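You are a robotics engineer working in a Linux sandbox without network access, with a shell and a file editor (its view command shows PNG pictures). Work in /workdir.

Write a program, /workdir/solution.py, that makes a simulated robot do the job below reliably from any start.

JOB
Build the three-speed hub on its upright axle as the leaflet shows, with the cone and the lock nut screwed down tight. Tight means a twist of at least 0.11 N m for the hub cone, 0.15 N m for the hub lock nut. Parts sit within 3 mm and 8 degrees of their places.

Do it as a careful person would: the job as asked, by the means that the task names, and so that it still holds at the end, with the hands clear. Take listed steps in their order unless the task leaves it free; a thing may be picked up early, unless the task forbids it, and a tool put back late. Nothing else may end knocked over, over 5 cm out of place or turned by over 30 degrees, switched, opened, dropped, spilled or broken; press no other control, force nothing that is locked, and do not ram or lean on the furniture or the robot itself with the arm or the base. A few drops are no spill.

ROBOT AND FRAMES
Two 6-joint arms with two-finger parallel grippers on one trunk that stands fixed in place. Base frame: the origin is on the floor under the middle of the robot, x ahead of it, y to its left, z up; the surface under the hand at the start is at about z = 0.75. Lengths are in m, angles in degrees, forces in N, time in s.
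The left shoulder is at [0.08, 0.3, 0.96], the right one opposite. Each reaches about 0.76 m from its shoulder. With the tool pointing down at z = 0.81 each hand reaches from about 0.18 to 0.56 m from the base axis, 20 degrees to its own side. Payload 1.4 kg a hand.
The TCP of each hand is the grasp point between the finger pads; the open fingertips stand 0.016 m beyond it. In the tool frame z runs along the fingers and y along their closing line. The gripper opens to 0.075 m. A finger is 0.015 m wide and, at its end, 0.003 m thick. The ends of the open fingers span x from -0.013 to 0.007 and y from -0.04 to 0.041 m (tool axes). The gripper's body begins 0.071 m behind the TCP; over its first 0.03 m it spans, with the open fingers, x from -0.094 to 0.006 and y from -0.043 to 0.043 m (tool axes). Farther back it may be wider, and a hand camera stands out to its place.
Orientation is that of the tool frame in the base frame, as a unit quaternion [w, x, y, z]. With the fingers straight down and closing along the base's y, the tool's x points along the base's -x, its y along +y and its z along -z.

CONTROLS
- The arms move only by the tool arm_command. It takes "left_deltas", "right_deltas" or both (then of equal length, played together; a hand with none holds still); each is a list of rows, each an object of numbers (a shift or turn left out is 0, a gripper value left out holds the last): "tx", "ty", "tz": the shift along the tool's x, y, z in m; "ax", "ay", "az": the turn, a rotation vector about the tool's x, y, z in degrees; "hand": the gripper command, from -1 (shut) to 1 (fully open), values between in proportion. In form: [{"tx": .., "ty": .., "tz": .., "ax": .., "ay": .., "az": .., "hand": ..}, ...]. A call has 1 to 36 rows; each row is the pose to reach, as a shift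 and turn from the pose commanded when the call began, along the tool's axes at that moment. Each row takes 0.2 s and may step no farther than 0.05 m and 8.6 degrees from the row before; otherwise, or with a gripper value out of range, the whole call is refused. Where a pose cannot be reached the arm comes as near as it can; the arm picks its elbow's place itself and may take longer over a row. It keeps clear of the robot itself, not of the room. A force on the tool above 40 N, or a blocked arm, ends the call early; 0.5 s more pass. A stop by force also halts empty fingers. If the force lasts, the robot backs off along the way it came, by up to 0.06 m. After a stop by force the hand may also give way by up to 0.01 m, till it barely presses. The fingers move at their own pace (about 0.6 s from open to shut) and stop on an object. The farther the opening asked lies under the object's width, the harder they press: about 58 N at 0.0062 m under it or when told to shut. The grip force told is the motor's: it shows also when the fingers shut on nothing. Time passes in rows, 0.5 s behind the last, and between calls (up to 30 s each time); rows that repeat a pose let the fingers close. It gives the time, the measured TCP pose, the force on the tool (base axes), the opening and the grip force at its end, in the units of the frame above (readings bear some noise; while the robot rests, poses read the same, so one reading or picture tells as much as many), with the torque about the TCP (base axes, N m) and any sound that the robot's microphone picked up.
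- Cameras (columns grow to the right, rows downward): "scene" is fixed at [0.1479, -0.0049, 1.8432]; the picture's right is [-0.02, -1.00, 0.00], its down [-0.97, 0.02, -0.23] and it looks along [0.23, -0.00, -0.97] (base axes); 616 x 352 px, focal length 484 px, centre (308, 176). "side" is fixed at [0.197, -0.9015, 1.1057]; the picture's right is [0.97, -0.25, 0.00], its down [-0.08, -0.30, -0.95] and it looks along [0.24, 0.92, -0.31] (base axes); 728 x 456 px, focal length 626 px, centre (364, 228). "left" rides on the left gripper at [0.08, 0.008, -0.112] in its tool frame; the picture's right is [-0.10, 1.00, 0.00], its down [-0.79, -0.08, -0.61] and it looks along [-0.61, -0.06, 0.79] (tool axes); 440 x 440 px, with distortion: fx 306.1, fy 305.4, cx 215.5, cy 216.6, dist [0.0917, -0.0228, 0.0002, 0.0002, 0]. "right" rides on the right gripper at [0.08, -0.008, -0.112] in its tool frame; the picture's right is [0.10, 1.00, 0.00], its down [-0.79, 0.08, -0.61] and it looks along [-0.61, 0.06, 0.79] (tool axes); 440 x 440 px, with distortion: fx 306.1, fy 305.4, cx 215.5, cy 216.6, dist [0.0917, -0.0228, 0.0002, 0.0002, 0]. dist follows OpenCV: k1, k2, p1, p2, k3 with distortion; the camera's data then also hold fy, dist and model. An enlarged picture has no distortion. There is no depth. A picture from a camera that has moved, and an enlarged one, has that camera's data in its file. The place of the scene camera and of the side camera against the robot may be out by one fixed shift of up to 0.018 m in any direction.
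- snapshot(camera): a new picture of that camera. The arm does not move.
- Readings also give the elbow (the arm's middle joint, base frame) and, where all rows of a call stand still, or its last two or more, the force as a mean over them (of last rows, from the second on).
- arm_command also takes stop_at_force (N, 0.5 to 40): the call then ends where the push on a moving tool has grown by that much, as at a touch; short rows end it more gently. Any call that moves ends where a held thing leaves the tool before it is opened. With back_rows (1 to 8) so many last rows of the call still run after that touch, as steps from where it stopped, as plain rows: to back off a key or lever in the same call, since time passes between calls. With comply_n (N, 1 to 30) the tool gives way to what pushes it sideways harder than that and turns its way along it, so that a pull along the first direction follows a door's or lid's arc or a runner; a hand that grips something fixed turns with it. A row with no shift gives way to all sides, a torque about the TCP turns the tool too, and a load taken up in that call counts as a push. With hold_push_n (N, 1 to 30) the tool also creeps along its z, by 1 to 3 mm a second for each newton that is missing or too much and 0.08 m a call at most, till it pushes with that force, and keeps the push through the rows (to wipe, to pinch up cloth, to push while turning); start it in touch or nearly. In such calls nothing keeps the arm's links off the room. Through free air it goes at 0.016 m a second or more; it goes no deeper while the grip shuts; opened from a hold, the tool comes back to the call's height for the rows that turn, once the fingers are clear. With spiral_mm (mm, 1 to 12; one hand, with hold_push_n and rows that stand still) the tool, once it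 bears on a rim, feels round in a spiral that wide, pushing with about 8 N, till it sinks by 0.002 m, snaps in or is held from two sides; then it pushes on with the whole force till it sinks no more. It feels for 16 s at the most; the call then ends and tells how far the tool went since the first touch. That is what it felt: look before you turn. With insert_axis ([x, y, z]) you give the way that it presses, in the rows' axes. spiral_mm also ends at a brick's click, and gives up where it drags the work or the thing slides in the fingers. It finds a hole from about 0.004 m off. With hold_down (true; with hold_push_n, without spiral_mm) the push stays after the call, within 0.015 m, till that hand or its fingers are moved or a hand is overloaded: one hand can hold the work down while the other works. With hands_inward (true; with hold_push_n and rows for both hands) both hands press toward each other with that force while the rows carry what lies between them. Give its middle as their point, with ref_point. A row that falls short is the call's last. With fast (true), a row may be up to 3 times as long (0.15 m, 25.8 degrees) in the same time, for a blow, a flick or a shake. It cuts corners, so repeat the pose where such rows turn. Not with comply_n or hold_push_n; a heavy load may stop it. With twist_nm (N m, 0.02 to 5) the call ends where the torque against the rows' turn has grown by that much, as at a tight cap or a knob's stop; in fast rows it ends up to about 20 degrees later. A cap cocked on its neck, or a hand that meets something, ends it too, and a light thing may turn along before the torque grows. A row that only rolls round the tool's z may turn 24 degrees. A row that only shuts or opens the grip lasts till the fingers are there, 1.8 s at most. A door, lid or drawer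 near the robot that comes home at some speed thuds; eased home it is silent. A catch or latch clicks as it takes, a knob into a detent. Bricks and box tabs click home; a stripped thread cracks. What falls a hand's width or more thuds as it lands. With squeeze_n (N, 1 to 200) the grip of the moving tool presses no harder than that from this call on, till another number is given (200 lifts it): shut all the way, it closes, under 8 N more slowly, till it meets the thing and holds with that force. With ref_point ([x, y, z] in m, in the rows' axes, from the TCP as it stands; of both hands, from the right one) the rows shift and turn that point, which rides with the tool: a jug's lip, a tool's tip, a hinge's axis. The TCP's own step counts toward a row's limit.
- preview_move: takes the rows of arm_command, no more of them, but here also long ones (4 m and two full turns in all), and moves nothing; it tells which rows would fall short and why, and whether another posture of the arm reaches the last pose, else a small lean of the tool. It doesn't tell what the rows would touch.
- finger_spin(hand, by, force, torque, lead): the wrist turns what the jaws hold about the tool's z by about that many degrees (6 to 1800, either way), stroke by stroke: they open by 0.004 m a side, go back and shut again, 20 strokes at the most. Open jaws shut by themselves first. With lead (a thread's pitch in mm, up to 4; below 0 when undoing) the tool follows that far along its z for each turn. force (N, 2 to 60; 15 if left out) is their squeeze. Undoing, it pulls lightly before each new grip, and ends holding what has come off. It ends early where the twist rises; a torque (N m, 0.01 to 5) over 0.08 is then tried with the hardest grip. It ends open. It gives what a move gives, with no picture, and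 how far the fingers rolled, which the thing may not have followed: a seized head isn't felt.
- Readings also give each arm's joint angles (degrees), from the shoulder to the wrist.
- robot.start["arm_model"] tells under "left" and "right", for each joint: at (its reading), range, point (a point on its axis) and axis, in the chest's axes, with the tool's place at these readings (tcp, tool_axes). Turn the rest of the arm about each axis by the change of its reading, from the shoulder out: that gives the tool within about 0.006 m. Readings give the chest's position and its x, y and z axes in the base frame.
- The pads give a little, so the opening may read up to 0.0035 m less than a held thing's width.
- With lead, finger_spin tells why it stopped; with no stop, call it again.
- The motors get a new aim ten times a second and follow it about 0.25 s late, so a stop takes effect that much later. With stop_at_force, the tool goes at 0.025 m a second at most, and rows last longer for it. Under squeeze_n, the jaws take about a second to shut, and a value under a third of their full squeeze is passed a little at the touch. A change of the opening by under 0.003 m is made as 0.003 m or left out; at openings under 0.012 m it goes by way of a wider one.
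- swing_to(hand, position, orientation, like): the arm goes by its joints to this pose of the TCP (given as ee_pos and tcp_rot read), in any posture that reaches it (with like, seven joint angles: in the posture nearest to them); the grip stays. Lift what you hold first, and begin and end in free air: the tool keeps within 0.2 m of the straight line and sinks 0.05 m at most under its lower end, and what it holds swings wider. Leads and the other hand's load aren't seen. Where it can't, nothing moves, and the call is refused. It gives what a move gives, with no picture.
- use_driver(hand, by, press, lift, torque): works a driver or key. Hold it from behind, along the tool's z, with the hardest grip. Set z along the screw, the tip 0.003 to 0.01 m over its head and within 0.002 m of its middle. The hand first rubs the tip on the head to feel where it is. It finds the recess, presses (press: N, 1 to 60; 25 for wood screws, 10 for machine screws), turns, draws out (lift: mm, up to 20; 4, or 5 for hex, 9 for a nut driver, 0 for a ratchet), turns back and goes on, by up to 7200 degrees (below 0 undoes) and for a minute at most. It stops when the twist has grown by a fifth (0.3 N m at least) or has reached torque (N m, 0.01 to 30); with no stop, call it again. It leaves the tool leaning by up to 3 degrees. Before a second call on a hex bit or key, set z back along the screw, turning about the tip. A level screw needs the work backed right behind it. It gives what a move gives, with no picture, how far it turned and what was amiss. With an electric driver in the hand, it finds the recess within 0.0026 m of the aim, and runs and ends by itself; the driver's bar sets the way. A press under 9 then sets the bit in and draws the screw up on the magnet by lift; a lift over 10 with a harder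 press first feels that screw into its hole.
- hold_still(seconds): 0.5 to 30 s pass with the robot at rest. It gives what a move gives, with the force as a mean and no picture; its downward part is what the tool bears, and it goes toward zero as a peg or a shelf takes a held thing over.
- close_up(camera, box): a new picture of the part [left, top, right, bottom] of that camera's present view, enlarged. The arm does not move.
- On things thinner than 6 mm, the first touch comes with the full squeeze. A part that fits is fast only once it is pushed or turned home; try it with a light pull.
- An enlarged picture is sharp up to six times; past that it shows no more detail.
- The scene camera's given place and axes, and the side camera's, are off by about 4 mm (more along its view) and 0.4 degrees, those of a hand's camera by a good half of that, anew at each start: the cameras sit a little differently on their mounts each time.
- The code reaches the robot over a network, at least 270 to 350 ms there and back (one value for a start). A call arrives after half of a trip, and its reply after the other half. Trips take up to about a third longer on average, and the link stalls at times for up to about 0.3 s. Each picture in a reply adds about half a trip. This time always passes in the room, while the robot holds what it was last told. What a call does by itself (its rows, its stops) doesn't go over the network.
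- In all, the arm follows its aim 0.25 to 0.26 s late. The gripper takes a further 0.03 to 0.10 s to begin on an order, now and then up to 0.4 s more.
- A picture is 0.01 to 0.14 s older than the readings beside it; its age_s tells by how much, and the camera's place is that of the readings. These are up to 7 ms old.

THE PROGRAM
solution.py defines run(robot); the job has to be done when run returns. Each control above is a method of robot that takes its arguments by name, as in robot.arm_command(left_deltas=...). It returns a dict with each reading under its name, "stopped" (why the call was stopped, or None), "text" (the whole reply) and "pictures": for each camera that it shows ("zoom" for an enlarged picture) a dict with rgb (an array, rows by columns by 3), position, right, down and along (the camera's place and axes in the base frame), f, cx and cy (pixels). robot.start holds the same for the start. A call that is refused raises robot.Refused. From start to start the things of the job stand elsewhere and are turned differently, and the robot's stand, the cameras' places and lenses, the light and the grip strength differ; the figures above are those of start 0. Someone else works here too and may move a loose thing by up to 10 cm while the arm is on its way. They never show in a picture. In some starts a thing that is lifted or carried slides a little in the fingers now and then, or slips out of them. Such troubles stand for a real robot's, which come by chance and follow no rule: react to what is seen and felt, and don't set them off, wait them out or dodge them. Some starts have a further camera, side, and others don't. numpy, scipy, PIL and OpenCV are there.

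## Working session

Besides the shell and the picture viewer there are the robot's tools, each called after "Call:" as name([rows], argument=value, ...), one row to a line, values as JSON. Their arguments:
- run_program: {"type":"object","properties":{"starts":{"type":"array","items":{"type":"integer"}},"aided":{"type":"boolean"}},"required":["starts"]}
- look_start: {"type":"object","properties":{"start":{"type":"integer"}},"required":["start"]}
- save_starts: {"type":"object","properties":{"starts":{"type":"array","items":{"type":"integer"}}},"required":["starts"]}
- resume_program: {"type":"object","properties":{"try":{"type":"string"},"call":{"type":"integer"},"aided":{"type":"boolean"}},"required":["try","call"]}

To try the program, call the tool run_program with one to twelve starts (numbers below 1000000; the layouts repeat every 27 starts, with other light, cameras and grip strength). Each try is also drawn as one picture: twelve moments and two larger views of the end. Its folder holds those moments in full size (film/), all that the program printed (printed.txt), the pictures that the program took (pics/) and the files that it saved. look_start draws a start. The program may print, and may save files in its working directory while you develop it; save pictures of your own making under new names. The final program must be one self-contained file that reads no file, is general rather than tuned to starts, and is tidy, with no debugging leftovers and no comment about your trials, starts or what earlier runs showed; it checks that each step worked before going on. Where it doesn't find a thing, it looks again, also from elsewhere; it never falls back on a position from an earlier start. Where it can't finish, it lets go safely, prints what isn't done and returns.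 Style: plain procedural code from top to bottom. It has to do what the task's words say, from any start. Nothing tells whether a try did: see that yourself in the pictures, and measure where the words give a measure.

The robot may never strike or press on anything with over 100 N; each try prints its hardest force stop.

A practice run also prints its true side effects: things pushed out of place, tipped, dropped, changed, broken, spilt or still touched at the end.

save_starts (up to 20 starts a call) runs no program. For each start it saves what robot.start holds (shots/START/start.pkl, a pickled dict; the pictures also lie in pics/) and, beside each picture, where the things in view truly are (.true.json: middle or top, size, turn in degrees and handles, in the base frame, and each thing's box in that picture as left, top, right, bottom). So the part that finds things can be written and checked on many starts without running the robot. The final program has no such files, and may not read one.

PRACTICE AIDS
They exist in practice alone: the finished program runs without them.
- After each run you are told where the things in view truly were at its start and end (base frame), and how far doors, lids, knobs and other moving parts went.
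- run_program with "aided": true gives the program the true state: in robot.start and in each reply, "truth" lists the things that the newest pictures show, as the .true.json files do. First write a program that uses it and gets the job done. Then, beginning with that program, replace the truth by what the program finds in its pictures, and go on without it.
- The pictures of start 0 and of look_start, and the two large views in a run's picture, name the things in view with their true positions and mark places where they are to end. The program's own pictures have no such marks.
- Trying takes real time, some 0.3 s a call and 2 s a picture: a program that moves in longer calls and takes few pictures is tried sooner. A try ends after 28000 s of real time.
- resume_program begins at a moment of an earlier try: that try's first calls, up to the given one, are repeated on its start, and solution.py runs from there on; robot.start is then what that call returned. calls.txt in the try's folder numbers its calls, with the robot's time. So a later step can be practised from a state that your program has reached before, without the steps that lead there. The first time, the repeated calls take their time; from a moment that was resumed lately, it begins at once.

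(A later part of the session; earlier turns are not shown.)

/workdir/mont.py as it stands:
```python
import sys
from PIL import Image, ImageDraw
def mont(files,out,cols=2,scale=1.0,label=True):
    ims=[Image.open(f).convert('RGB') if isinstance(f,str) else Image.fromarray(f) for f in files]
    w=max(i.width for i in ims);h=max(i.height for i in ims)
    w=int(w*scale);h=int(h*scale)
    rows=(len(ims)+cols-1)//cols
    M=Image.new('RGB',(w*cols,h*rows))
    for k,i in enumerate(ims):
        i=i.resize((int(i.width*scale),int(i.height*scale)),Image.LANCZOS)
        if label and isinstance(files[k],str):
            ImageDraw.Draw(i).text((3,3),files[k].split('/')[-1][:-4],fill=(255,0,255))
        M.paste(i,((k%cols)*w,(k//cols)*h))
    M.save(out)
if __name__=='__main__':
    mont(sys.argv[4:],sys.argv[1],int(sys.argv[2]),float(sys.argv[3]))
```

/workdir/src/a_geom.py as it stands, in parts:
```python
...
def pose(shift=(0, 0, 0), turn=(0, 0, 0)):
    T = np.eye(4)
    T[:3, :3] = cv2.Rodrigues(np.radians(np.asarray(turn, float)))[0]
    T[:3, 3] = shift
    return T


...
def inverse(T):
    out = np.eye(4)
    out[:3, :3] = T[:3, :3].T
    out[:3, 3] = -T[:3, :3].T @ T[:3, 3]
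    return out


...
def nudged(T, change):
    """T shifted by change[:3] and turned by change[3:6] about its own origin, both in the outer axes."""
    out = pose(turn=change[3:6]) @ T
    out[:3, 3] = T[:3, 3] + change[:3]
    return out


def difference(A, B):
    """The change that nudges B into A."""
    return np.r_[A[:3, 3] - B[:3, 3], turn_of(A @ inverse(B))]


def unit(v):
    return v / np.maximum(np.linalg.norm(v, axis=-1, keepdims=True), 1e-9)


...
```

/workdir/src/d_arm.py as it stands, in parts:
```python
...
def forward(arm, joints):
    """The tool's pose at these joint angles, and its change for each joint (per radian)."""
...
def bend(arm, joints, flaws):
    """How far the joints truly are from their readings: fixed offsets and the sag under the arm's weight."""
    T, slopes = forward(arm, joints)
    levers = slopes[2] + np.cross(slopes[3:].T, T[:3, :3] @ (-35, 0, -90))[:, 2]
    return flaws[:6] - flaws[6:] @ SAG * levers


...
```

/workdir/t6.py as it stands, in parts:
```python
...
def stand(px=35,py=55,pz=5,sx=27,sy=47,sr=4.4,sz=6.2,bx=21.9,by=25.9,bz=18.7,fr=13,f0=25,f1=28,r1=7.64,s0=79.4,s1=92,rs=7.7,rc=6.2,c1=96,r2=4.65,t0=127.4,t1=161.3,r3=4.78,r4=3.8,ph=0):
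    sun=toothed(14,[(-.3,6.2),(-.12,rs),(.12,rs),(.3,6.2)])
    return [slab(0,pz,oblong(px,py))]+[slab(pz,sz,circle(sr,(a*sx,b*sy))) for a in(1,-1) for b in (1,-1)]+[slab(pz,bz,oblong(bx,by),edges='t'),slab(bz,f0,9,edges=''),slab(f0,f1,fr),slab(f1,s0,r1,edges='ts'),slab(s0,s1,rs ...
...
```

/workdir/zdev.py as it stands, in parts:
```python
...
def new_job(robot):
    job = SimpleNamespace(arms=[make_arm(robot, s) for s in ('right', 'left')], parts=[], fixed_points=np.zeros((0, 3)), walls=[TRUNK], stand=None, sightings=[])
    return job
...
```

```bash
cd /workdir && cat > t18.py <<'E'
from dev import *
import copy
exec(open('zdev.py').read())
def load(run,n):
    o=pickle.load(open(f'runs/{run}_start{n}/out.pkl','rb')); s=pickle.load(open(f'shots/{n}/start.pkl','rb'))
    job=new_job(SimpleNamespace(start=s)); A={a.side:a for a in job.arms}
    job.stand=o['stand']; job.sightings=[(A[sd],q,T) for sd,q,T in o['sight']]
    pr=open(f'runs/{run}_start{n}/printed.txt').read().split('\n')
    for a in job.arms:
        l=[l for l in pr if l.startswith(a.side)][0]; a.finger_mount=a.stated_mount.copy(); a.finger_mount[:3,3]=[float(v) for v in l.split('[')[-1][:-1].split()]
    return job
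groups=dict(off=[1,1,1,1.5,2.5,2.5],sag=[.4,.4],mt=[.4]*3,mr=[.3]*3,bt=[0]*3,br=[0]*3,link=[0]*3,f=[0],gain=[0]*6,gain2=[0]*6)
def fit(job,**ch):
    G={**groups,**{k:v for k,v in ch.items() if k in groups}}; sp=np.maximum(np.r_[30,30,ch.get('z',0),5,np.tile(np.concatenate(list(G.values())),2)],0); on=sp>0
    idx=np.cumsum([0]+[len(v) for v in G.values()])
    def un(xx):
        x=np.zeros(len(sp)); x[on]=xx
        return x[:4],{a.side:{k:p[i:j] for k,i,j in zip(G,idx,idx[1:])} for a,p in zip(job.arms,x[4:].reshape(2,-1))}
    def mis(xx):
        w,P=un(xx); W=pose(job.stand[:3,3]+w[:3],(0,0,w[3])); E=[]
        for a,q,T in job.sightings:
            p=P[a.side]; b=copy.copy(a); b.points=a.points.copy(); b.home=a.home.copy()
            for j,l in zip((2,3,4),p['link']):
                d=unit(a.points[j]-a.points[j-1])*l; b.points[j:]+=d; b.home[:3,3]+=d
            F=forward(b,q+bend(a,q,np.r_[p['off'],1+p['sag']])+p['gain']*np.radians(q-a.rest)+p['gain2']*np.radians(q-a.rest)**2)[0]
            B=pose(a.points[0]); C=B@pose(p['bt'],p['br'])@inverse(B)@F@nudged(a.finger_mount,np.r_[p['mt'],p['mr']])
            T2=T.copy(); T2[2,3]*=1+p['f'][0]/100
            E.append(difference(inverse(C)@W,T2))
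        return np.r_[np.ravel(np.array(E)/(.7,.7,.7,.15,.15,.15)),xx/sp[on]]
    r=least_squares(mis,np.zeros(on.sum()),x_scale=sp[on],max_nfev=5); w,P=un(r.x)
    e=r.fun[:6*len(job.sightings)].reshape(-1,6)*(.7,.7,.7,.15,.15,.15)
    print('  cost %.0f'%r.cost,e.std(0),'w',w,[{k:P[s][k] for k in ch if k in G} for s in P])
if __name__=='__main__':
  J=[load('010',n) for n in (0,1,3)]
  for ch in (dict(),dict(z=5),dict(bt=[5]*3),dict(br=[1]*3),dict(mt=[4]*3),dict(mr=[2]*3),dict(link=[3]*3),dict(f=[2]),dict(gain=[2]*6),dict(sag=[3,3])):
    print(ch)
    for job in J: fit(job,**ch)
E
python3 t18.py 2>&1 | sed 's/array//g'
```

```text
{}
  cost 51 [0.71 0.73 0.74 0.11 0.19 0.1 ] w [-0.47  0.14  0.   -0.15] [{}, {}]
  cost 44 [0.71 0.6  0.77 0.13 0.15 0.08] w [-0.61  0.29  0.   -0.34] [{}, {}]
  cost 96 [0.99 1.1  0.95 0.17 0.22 0.16] w [-1.83 -4.44  0.   -1.83] [{}, {}]
{'z': 5}
  cost 46 [0.79 0.74 0.58 0.11 0.19 0.1 ] w [-0.5   0.57  3.2  -0.09] [{}, {}]
  cost 41 [0.8  0.64 0.63 0.13 0.15 0.08] w [-0.81  0.26  2.53 -0.34] [{}, {}]
  cost 92 [1.06 1.13 0.81 0.17 0.22 0.16] w [-1.81 -4.05  2.99 -1.77] [{}, {}]
{'bt': [5, 5, 5]}
  cost 45 [0.73 0.79 0.57 0.11 0.2  0.09] w [0.24 2.19 0.   0.23] [{'bt': ([ 1.71,  1.22, -2.77])}, {'bt': ([-1.71, -1.28, -3.21])}]
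  cost 41 [0.8  0.64 0.62 0.12 0.15 0.08] w [-0.69  1.52  0.   -0.15] [{'bt': ([ 1.02,  0.16, -1.99])}, {'bt': ([-1.  , -0.2 , -2.89])}]
  cost 84 [0.95 1.13 0.76 0.17 0.23 0.13] w [ 0.09  1.02  0.   -0.87] [{'bt': ([ 4.97,  1.62, -5.91])}, {'bt': ([-4.97, -1.65,  0.04])}]
{'br': [1, 1, 1]}
  cost 27 [0.51 0.32 0.6  0.08 0.1  0.07] w [-1.45  0.29  0.   -0.12] [{'br': ([-0.38, -0.69, -0.55])}, {'br': ([ 0.04, -1.  , -0.14])}]
  cost 34 [0.67 0.43 0.71 0.12 0.11 0.07] w [-1.25  0.38  0.   -0.24] [{'br': ([-0.21, -0.19, -0.19])}, {'br': ([-0.02, -0.96, -0.18])}]
  cost 45 [0.71 0.38 0.75 0.11 0.11 0.11] w [-3.22 -4.34  0.   -1.71] [{'br': ([-0.46, -0.74, -1.11])}, {'br': ([-0.12, -1.7 , -0.84])}]
{'mt': [4, 4, 4]}
  cost 38 [0.71 0.69 0.35 0.13 0.19 0.09] w [-0.87  1.85  0.    0.02] [{'mt': ([0.99, 1.7 , 2.5 ])}, {'mt': ([ 2.35, -1.29,  1.74])}]
  cost 34 [0.77 0.61 0.43 0.11 0.15 0.08] w [ 0.02  1.41  0.   -0.24] [{'mt': ([-0.27,  0.08,  2.52])}, {'mt': ([1.69, 0.45, 2.66])}]
  cost 76 [0.95 1.05 0.51 0.19 0.22 0.14] w [-3.2  -4.66  0.   -1.87] [{'mt': ([3.93, 2.02, 2.23])}, {'mt': ([ 1.07, -1.85,  0.95])}]
{'mr': [2, 2, 2]}
  cost 48 [0.68 0.71 0.68 0.13 0.19 0.09] w [-0.99  0.24  0.   -0.14] [{'mr': ([ 0.15, -0.01, -0.76])}, {'mr': ([-0.22,  0.2 ,  0.71])}]
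  cost 43 [0.71 0.61 0.77 0.13 0.15 0.08] w [-0.68  0.25  0.   -0.41] [{'mr': ([ 0.32,  0.01, -0.25])}, {'mr': ([-0.16,  0.01, -0.32])}]
  cost 90 [0.95 1.07 0.85 0.19 0.22 0.15] w [-2.55 -4.36  0.   -1.89] [{'mr': ([ 0.47,  0.12, -1.15])}, {'mr': ([-0.03, -0.34,  0.79])}]
{'link': [3, 3, 3]}
  cost 46 [0.79 0.65 0.66 0.12 0.19 0.11] w [-0.75  0.46  0.   -0.16] [{'link': ([-1.35, -0.48,  0.88])}, {'link': ([-1.74,  0.14, -1.32])}]
  cost 39 [0.77 0.51 0.68 0.12 0.14 0.1 ] w [-2.34  0.09  0.   -0.37] [{'link': ([-1.13, -1.57,  0.4 ])}, {'link': ([-1.98, -0.9 , -1.64])}]
  cost 81 [1.01 0.95 0.78 0.17 0.22 0.14] w [-1.07 -1.09  0.   -1.5 ] [{'link': ([-1.81,  2.39,  2.14])}, {'link': ([-1.72, -0.73, -4.63])}]
{'f': [2]}
  cost 50 [0.7  0.73 0.75 0.11 0.19 0.1 ] w [-0.36  0.9   0.   -0.06] [{'f': ([0.21])}, {'f': ([-0.19])}]
  cost 42 [0.71 0.57 0.78 0.12 0.15 0.08] w [-0.1   1.49  0.   -0.22] [{'f': ([0.47])}, {'f': ([-0.1])}]
  cost 93 [0.96 1.07 0.93 0.17 0.22 0.15] w [-2.96 -5.71  0.   -1.98] [{'f': ([-0.7])}, {'f': ([0.01])}]
{'gain': [2, 2, 2, 2, 2, 2]}
  cost 42 [0.61 0.76 0.6  0.1  0.18 0.1 ] w [ 0.68  0.45  0.   -0.06] [{'gain': ([-0.55, -0.09,  0.03,  0.33,  0.04, -0.33])}, {'gain': ([-0.44,  0.07,  0.04,  0.17,  0.1 , -0.34])}]
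  cost 35 [0.67 0.59 0.6  0.1  0.15 0.09] w [ 0.44 -0.48  0.   -0.41] [{'gain': ([-0.67, -0.17, -0.16,  0.1 , -0.18, -0.27])}, {'gain': ([-0.4 ,  0.04,  0.  ,  0.13,  0.33, -0.38])}]
  cost 77 [0.76 1.07 0.8  0.16 0.22 0.14] w [-0.3  -4.25  0.   -1.79] [{'gain': ([-0.37,  0.  ,  0.45,  0.91,  0.05, -0.42])}, {'gain': ([-0.45,  0.29, -0.02, -0.17,  0.44, -0.35])}]
{'sag': [3, 3]}
  cost 47 [0.7  0.74 0.69 0.12 0.19 0.1 ] w [-0.41  0.7   0.   -0.1 ] [{'sag': ([-0.8 , -1.08])}, {'sag': ([ 0.34, -0.65])}]
  cost 41 [0.71 0.56 0.69 0.14 0.16 0.08] w [-0.85  0.7   0.   -0.3 ] [{'sag': ([-0.27, -0.87])}, {'sag': ([ 0.47, -0.85])}]
  cost 89 [0.97 1.08 0.83 0.17 0.23 0.16] w [-1.88 -3.33  0.   -1.73] [{'sag': ([-1.21, -1.3 ])}, {'sag': ([ 1.19, -0.44])}]
```

```bash
cd /workdir && cat > t19.py <<'E'
from t18 import *
J=[load('010',n) for n in (0,1,3)]
groups['br']=[1,1,0]
for ch in (dict(br=[1,1,0]),dict(z=5),dict(bt=[5]*3),dict(mt=[4]*3),dict(link=[3]*3),dict(f=[2]),dict(gain=[1]*6),dict(sag=[3,3]),dict(mt=[4]*3,bt=[4]*3,br=[1,1,0])):
    print(ch)
    for job in J: fit(job,**ch)
E
python3 t19.py 2>&1 | sed 's/array//g'
```

```text
{'br': [1, 1, 0]}
  cost 27 [0.51 0.32 0.6  0.08 0.1  0.07] w [-1.46  0.36  0.   -0.11] [{'br': ([-0.38, -0.68,  0.  ])}, {'br': ([ 0.04, -1.01,  0.  ])}]
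  cost 34 [0.67 0.43 0.71 0.12 0.11 0.07] w [-1.25  0.43  0.   -0.24] [{'br': ([-0.21, -0.19,  0.  ])}, {'br': ([-0.02, -0.96,  0.  ])}]
  cost 47 [0.71 0.39 0.75 0.11 0.11 0.11] w [-3.21 -4.16  0.   -1.69] [{'br': ([-0.46, -0.73,  0.  ])}, {'br': ([-0.12, -1.7 ,  0.  ])}]
{'z': 5}
  cost 21 [0.59 0.33 0.4  0.09 0.09 0.07] w [-1.54  0.85  3.65 -0.04] [{}, {}]
  cost 31 [0.75 0.49 0.55 0.11 0.1  0.07] w [-1.52  0.39  2.93 -0.23] [{}, {}]
  cost 41 [0.78 0.46 0.58 0.12 0.11 0.11] w [-3.23 -3.66  3.72 -1.61] [{}, {}]
{'bt': [5, 5, 5]}
  cost 21 [0.59 0.3  0.42 0.09 0.09 0.07] w [-1.62  2.58  0.    0.24] [{'bt': ([ 1.57, -0.78, -3.3 ])}, {'bt': ([-1.53,  0.71, -3.76])}]
  cost 29 [0.73 0.45 0.56 0.11 0.09 0.07] w [-2.01  1.55  0.   -0.05] [{'bt': ([ 0.94, -1.28, -2.17])}, {'bt': ([-0.89,  1.24, -3.46])}]
  cost 35 [0.75 0.34 0.53 0.11 0.1  0.1 ] w [-2.42  1.48  0.   -0.76] [{'bt': ([ 4.77, -1.  , -6.54])}, {'bt': ([-4.71,  0.96, -1.06])}]
{'mt': [4, 4, 4]}
  cost 17 [0.54 0.29 0.3  0.08 0.1  0.07] w [-1.54  1.9   0.    0.05] [{'mt': ([1.01, 0.38, 2.39])}, {'mt': ([ 2.31, -0.07,  1.78])}]
  cost 24 [0.74 0.4  0.38 0.1  0.09 0.07] w [-0.53  1.48  0.   -0.15] [{'mt': ([-0.19, -0.68,  2.5 ])}, {'mt': ([1.7 , 1.4 , 2.56])}]
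  cost 31 [0.68 0.36 0.4  0.11 0.12 0.07] w [-4.16 -4.74  0.   -1.76] [{'mt': ([4.04, 0.28, 2.05])}, {'mt': ([ 0.88, -0.11,  1.09])}]
{'link': [3, 3, 3]}
  cost 22 [0.59 0.23 0.52 0.09 0.09 0.07] w [-2.15  0.41  0.   -0.14] [{'link': ([-1.55, -1.14,  1.19])}, {'link': ([-1.45, -0.43,  0.53])}]
  cost 28 [0.71 0.31 0.65 0.1  0.08 0.08] w [-3.32 -0.46  0.   -0.33] [{'link': ([-1.32, -2.19,  0.37])}, {'link': ([-1.93, -0.95, -0.55])}]
  cost 36 [0.77 0.3  0.54 0.12 0.11 0.1 ] w [-2.73 -1.37  0.   -1.42] [{'link': ([-1.94,  1.61,  2.7 ])}, {'link': ([-1.14, -1.35, -1.37])}]
{'f': [2]}
  cost 26 [0.5  0.32 0.6  0.08 0.1  0.07] w [-1.64  1.    0.   -0.04] [{'f': ([0.08])}, {'f': ([-0.26])}]
  cost 33 [0.67 0.37 0.71 0.11 0.11 0.07] w [-0.95  1.67  0.   -0.11] [{'f': ([0.4])}, {'f': ([-0.18])}]
  cost 43 [0.63 0.39 0.71 0.11 0.12 0.09] w [-4.74 -5.59  0.   -1.85] [{'f': ([-0.88])}, {'f': ([-0.06])}]
{'gain': [1, 1, 1, 1, 1, 1]}
  cost 21 [0.54 0.28 0.49 0.07 0.08 0.07] w [-1.39  0.07  0.   -0.09] [{'gain': ([-0.41, -0.21, -0.14,  0.25, -0.26, -0.18])}, {'gain': ([-0.24,  0.03,  0.09,  0.31,  0.03, -0.24])}]
  cost 28 [0.7  0.35 0.58 0.09 0.09 0.08] w [-0.92 -0.13  0.   -0.27] [{'gain': ([-0.53, -0.14, -0.17,  0.1 , -0.19, -0.21])}, {'gain': ([-0.4 ,  0.03,  0.03,  0.22,  0.03, -0.29])}]
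  cost 35 [0.68 0.36 0.56 0.11 0.1  0.09] w [-3.16 -4.55  0.   -1.76] [{'gain': ([-0.21, -0.22,  0.19,  0.77, -0.4 , -0.23])}, {'gain': ([-0.17,  0.19,  0.06,  0.08,  0.25, -0.19])}]
{'sag': [3, 3]}
  cost 24 [0.52 0.29 0.54 0.08 0.1  0.08] w [-1.33  0.52  0.   -0.09] [{'sag': ([-0.5 , -0.99])}, {'sag': ([-0.22, -0.85])}]
  cost 31 [0.67 0.37 0.64 0.13 0.11 0.07] w [-1.41  0.73  0.   -0.21] [{'sag': ([-0.27, -0.94])}, {'sag': ([ 0.31, -0.82])}]
  cost 43 [0.73 0.4  0.63 0.12 0.12 0.11] w [-3.06 -3.59  0.   -1.64] [{'sag': ([-0.95, -1.26])}, {'sag': ([ 0.3 , -0.61])}]
{'mt': [4, 4, 4], 'bt': [4, 4, 4], 'br': [1, 1, 0]}
  cost 16 [0.53 0.26 0.3  0.08 0.09 0.07] w [-1.67  3.08  0.    0.22] [{'mt': ([1.02, 0.75, 2.65]), 'bt': ([ 1.01, -0.95,  0.26]), 'br': ([-0.45, -0.64,  0.  ])}, {'mt': ([ 2.69, -0.3 ,  2.59]), 'bt': ([-0.98,  0.9 ,  1.63]), 'br': ([ 0.11, -0.96,  0.  ])}]
  cost 22 [0.68 0.34 0.37 0.09 0.08 0.08] w [-0.91  2.05  0.   -0.05] [{'mt': ([-0.05, -0.28,  2.95]), 'bt': ([ 0.56, -1.29,  0.85]), 'br': ([-0.28, -0.22,  0.  ])}, {'mt': ([2.64, 1.01, 4.24]), 'bt': ([-0.54,  1.25,  3.56]), 'br': ([ 0.16, -0.88,  0.  ])}]
  cost 28 [0.64 0.32 0.38 0.1  0.11 0.08] w [-3.53 -0.61  0.   -1.07] [{'mt': ([4.16, 0.6 , 2.28]), 'bt': ([ 3.94, -0.61,  0.43]), 'br': ([-0.63, -0.55,  0.  ])}, {'mt': ([ 1.74, -0.23,  2.55]), 'bt': ([-3.88,  0.62,  3.19]), 'br': ([-0.03, -1.65,  0.  ])}]
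```

```bash
cd /workdir && ls && wc -l src/* *.py && cat src/a_geom.py src/b_parts.py
```

```text
dev.py
e1.py
e2.py
e3.py
e4.py
e5.py
lib0.py
mk.sh
mont.py
pics
runs
shapes0.py
shots
solution.py
src
start0
t1.py
t10.py
t11.py
t12.py
t13.py
t14.py
t15.py
t16.py
t17.py
t18.py
t19.py
t2.py
t3.py
t4.py
t5.py
t6.py
t7.py
t8.py
t9.py
tmp
x1.py
zdev.py
   196 src/a_geom.py
    16 src/b_parts.py
   160 src/c_vision.py
   189 src/d_arm.py
   109 src/e_room.py
   112 src/f_survey.py
    61 dev.py
    21 e1.py
    27 e2.py
    49 e3.py
    25 e4.py
    19 e5.py
   102 lib0.py
    16 mont.py
    24 shapes0.py
   855 solution.py
    12 t1.py
    14 t10.py
     7 t11.py
    16 t12.py
    20 t13.py
    29 t14.py
    11 t15.py
    25 t16.py
    12 t17.py
    37 t18.py
     6 t19.py
     9 t2.py
    29 t3.py
     7 t4.py
     8 t5.py
    27 t6.py
     8 t7.py
    38 t8.py
    17 t9.py
    36 x1.py
    21 zdev.py
  2370 total
from types import SimpleNamespace

import cv2
import numpy as np
from scipy.optimize import least_squares
from scipy.spatial import ConvexHull
from scipy.spatial.transform import Rotation


class Trouble(Exception):
    """A step did not work out."""


# ---------------------------------------------------------------- poses (4 x 4, millimetres and degrees)

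UP = np.array([0.0, 0.0, 1.0])


def pose(shift=(0, 0, 0), turn=(0, 0, 0)):
    T = np.eye(4)
    T[:3, :3] = cv2.Rodrigues(np.radians(np.asarray(turn, float)))[0]
    T[:3, 3] = shift
    return T


def spin(angle):
    return pose(turn=(0, 0, angle))


def inverse(T):
    out = np.eye(4)
    out[:3, :3] = T[:3, :3].T
    out[:3, 3] = -T[:3, :3].T @ T[:3, 3]
    return out


def apply(T, points):
    return np.asarray(points, float) @ T[:3, :3].T + T[:3, 3]


def turn_of(T):
    return Rotation.from_matrix(T[:3, :3]).as_rotvec(degrees=True)


def nudged(T, change):
    """T shifted by change[:3] and turned by change[3:6] about its own origin, both in the outer axes."""
    out = pose(turn=change[3:6]) @ T
    out[:3, 3] = T[:3, 3] + change[:3]
    return out


def difference(A, B):
    """The change that nudges B into A."""
    return np.r_[A[:3, 3] - B[:3, 3], turn_of(A @ inverse(B))]


def unit(v):
    return v / np.maximum(np.linalg.norm(v, axis=-1, keepdims=True), 1e-9)


def heading(v):
    return np.degrees(np.arctan2(v[1], v[0]))


def toward(angle):
    return np.array([np.cos(np.radians(angle)), np.sin(np.radians(angle)), 0.0])


def wrap(angle, period=360.0):
    return (angle + period / 2) % period - period / 2


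def yaw_of(T):
    """The heading of a frame whose y axis is level."""
    return wrap(heading(T[:3, 1]) - 90)


def lean_of(T):
    return np.degrees(np.arccos(np.clip(T[2, 2], -1, 1)))


# ---------------------------------------------------------------- shapes: stacks of extruded outlines

def circle(radius, at=(0, 0), corners=64):
    angle = np.arange(corners) * 2 * np.pi / corners
    return np.c_[np.cos(angle), np.sin(angle)] * radius + at[:2]


def oblong(half_x, half_y, at=(0, 0)):
    return np.array([(1, 1), (-1, 1), (-1, -1), (1, -1)]) * (half_x, half_y) + np.asarray(at[:2], float)


def toothed(count, profile):
    """An outline that repeats a profile of (share of one pitch, radius) count times."""
    return np.array([toward((k + share) * 360 / count)[:2] * radius for k in range(count) for share, radius in profile])


def slab(low, high, outline, *holes, edges="tbs"):
    """An extruded outline with holes. edges names those that show: top, bottom, sides."""
    loops = [circle(loop) if np.isscalar(loop) else np.asarray(loop, float) for loop in (outline,) + holes]
    middle = (loops[0].max(0) + loops[0].min(0)) / 2
    reach = np.linalg.norm(loops[0] - middle, axis=1).max() + 0.3
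    solid = np.zeros((int(reach * 20) + 1,) * 2, np.uint8)
    cv2.fillPoly(solid, [np.round((loop - middle + reach) * 10).astype(np.int32) for loop in loops], 1)
    solid = cv2.erode(solid, np.ones((5, 5)), borderValue=0)
    return dict(low=low, high=high, loops=loops, edges=edges, middle=middle, reach=reach, solid=solid)


def bevelled(low, high, radius, bore=0, bevel=0.5, bore_bevel=0.0, at=(0, 0)):
    """A round piece with chamfered rims."""
    hole = [circle(bore, at)] if bore else []
    mouth = [circle(bore + bore_bevel, at)] if bore else []
    return [slab(low, low + bevel, circle(radius - bevel, at), *mouth, edges="b"),
            slab(low + bevel, high - bevel, circle(radius, at), *hole),
            slab(high - bevel, high, circle(radius - bevel, at), *mouth, edges="t")]


def edge_points(shape, eye, spacing):
    """Points along a shape's edges and contours as seen from eye, with their directions."""
    points, directions = [np.zeros((0, 3))], [np.zeros((0, 3))]
    for piece in shape:
        for loop in piece["loops"]:
            side = np.roll(loop, -1, 0) - loop
            length = np.linalg.norm(side, axis=1)
            side = side / length[:, None]
            run = np.r_[0, np.cumsum(length)]
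            count = max(8, int(run[-1] / spacing))
            at = (np.arange(count) + 0.5) * run[-1] / count
            k = np.searchsorted(run, at) - 1
            flat = loop[k] + side[k] * (at - run[k])[:, None]
            for mark, z in (("b", piece["low"]), ("t", piece["high"])):
                if mark in piece["edges"]:
                    points.append(np.c_[flat, np.full(count, z)])
                    directions.append(np.c_[side[k], np.zeros(count)])
            if "s" in piece["edges"]:
                facing = side[:, 1] * (eye[0] - loop[:, 0]) > side[:, 0] * (eye[1] - loop[:, 1])
                sharp = (side * np.roll(side, 1, 0)).sum(1) < 0.75
                count = max(1, int((piece["high"] - piece["low"]) / spacing))
                z = piece["low"] + (np.arange(count) + 0.5) * (piece["high"] - piece["low"]) / count
                for corner in loop[(facing != np.roll(facing, 1)) | sharp]:
                    points.append(np.c_[np.tile(corner, (count, 1)), z])
                    directions.append(np.tile(UP, (count, 1)))
    return np.concatenate(points), np.concatenate(directions)


def hidden(shape, points, eye):
    """Which points have some of the shape between them and the eye (all in the shape's frame)."""
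    out = np.zeros(len(points), bool)
    ray = eye - points
    rise = np.where(np.abs(ray[:, 2]) < 1e-6, 1e-6, ray[:, 2])
    level = np.maximum((ray[:, :2] ** 2).sum(1), 1e-9)
    for piece in shape:
        ends = (np.array([[piece["low"] + 0.1], [piece["high"] - 0.1]]) - points[:, 2]) / rise
        off = points[:, :2] - piece["middle"]
        nearest = -(off * ray[:, :2]).sum(1) / level
        half = np.sqrt(np.maximum(nearest ** 2 - ((off ** 2).sum(1) - piece["reach"] ** 2) / level, 0))
        first = np.maximum(np.maximum(ends.min(0), nearest - half), 0)
        last = np.minimum(np.minimum(ends.max(0), nearest + half), 1)
        k = np.nonzero((last > first) & ~out)[0]
        if len(k):
            t = first[k, None] + (last - first)[k, None] * np.linspace(0.01, 0.99, 40)
            cell = (off[k, None] + t[..., None] * ray[k, None, :2] + piece["reach"]) * 10 + 0.5
            cell = np.clip(cell.astype(int), 0, len(piece["solid"]) - 1)
            out[k] = piece["solid"][cell[..., 1], cell[..., 0]].any(1)
    return out



# ---------------------------------------------------------------- convex solids

def convex(corners):
    corners = np.asarray(corners, float)
    return SimpleNamespace(corners=corners, planes=np.unique(ConvexHull(corners).equations.round(6), axis=0))


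def box(xs, ys, zs):
    return np.array([(x, y, z) for x in xs for y in ys for z in zs], float)


def prism(radius, low, high):
    return np.array([(x, y, z) for x, y in circle(radius * 1.035, corners=12) for z in (low, high)])


def distance_to(solid, points):
    """A lower bound for each point's distance from a convex solid; negative inside."""
    return (points @ solid.planes[:, :3].T + solid.planes[:, 3]).max(1)


def behind(solid, points, eye):
    """Which points have the convex solid between them and the eye."""
    height = points @ solid.planes[:, :3].T + solid.planes[:, 3]
    rate = solid.planes[:, :3] @ eye + solid.planes[:, 3] - height
    crossing = -height / np.where(np.abs(rate) < 1e-9, 1e-9, rate)
    enter = np.where(rate < 0, crossing, 0).max(1).clip(0)
    leave = np.where(rate >= 0, crossing, 1).min(1)
    return enter < leave
# ---------------------------------------------------------------- the stand and the parts (origin: middle of the underside)

AXLE_TIP = 160.9
SUN_TOP = 92.3
STAND = ([slab(0, 4.8, oblong(35, 55))]
         + [slab(4.8, 6.05, circle(4.4, (27 * a, 47 * b))) for a in (1, -1) for b in (1, -1)]
         + [slab(4.8, 18.4, oblong(21.9, 25.9), edges="t"), slab(18.4, 25.2, 9, edges=""), slab(25.2, 27.8, 12.9)])
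AXLE = [slab(27.8, 79.5, 7.75, edges="ts"), slab(79.5, SUN_TOP, 7.4, edges=""), slab(SUN_TOP, 94.9, 4.72, edges=""),
        slab(94.9, 127.2, 4.72), slab(127.2, AXLE_TIP - 1, 4.75, edges="s"), slab(AXLE_TIP - 1, AXLE_TIP, 3.8, edges="t")]
FINGER_RIM = np.array([(0, 13.8), (1, 14.2), (1.8, 14.9), (2.5, 14.2), (2.9, 13), (7.2, -12), (15, -31)])


def finger_rims(width):
    """The outer rims of the two fingers as the hand's camera sees them, and their pose in the tool's frame."""
    line = np.r_[FINGER_RIM, FINGER_RIM[-2:0:-1]] + (width / 2, 0)
    return [slab(5.9, 6, line * (sign, 1), edges="t") for sign in (1, -1)], pose(turn=np.full(3, 120 / 3 ** 0.5))
```

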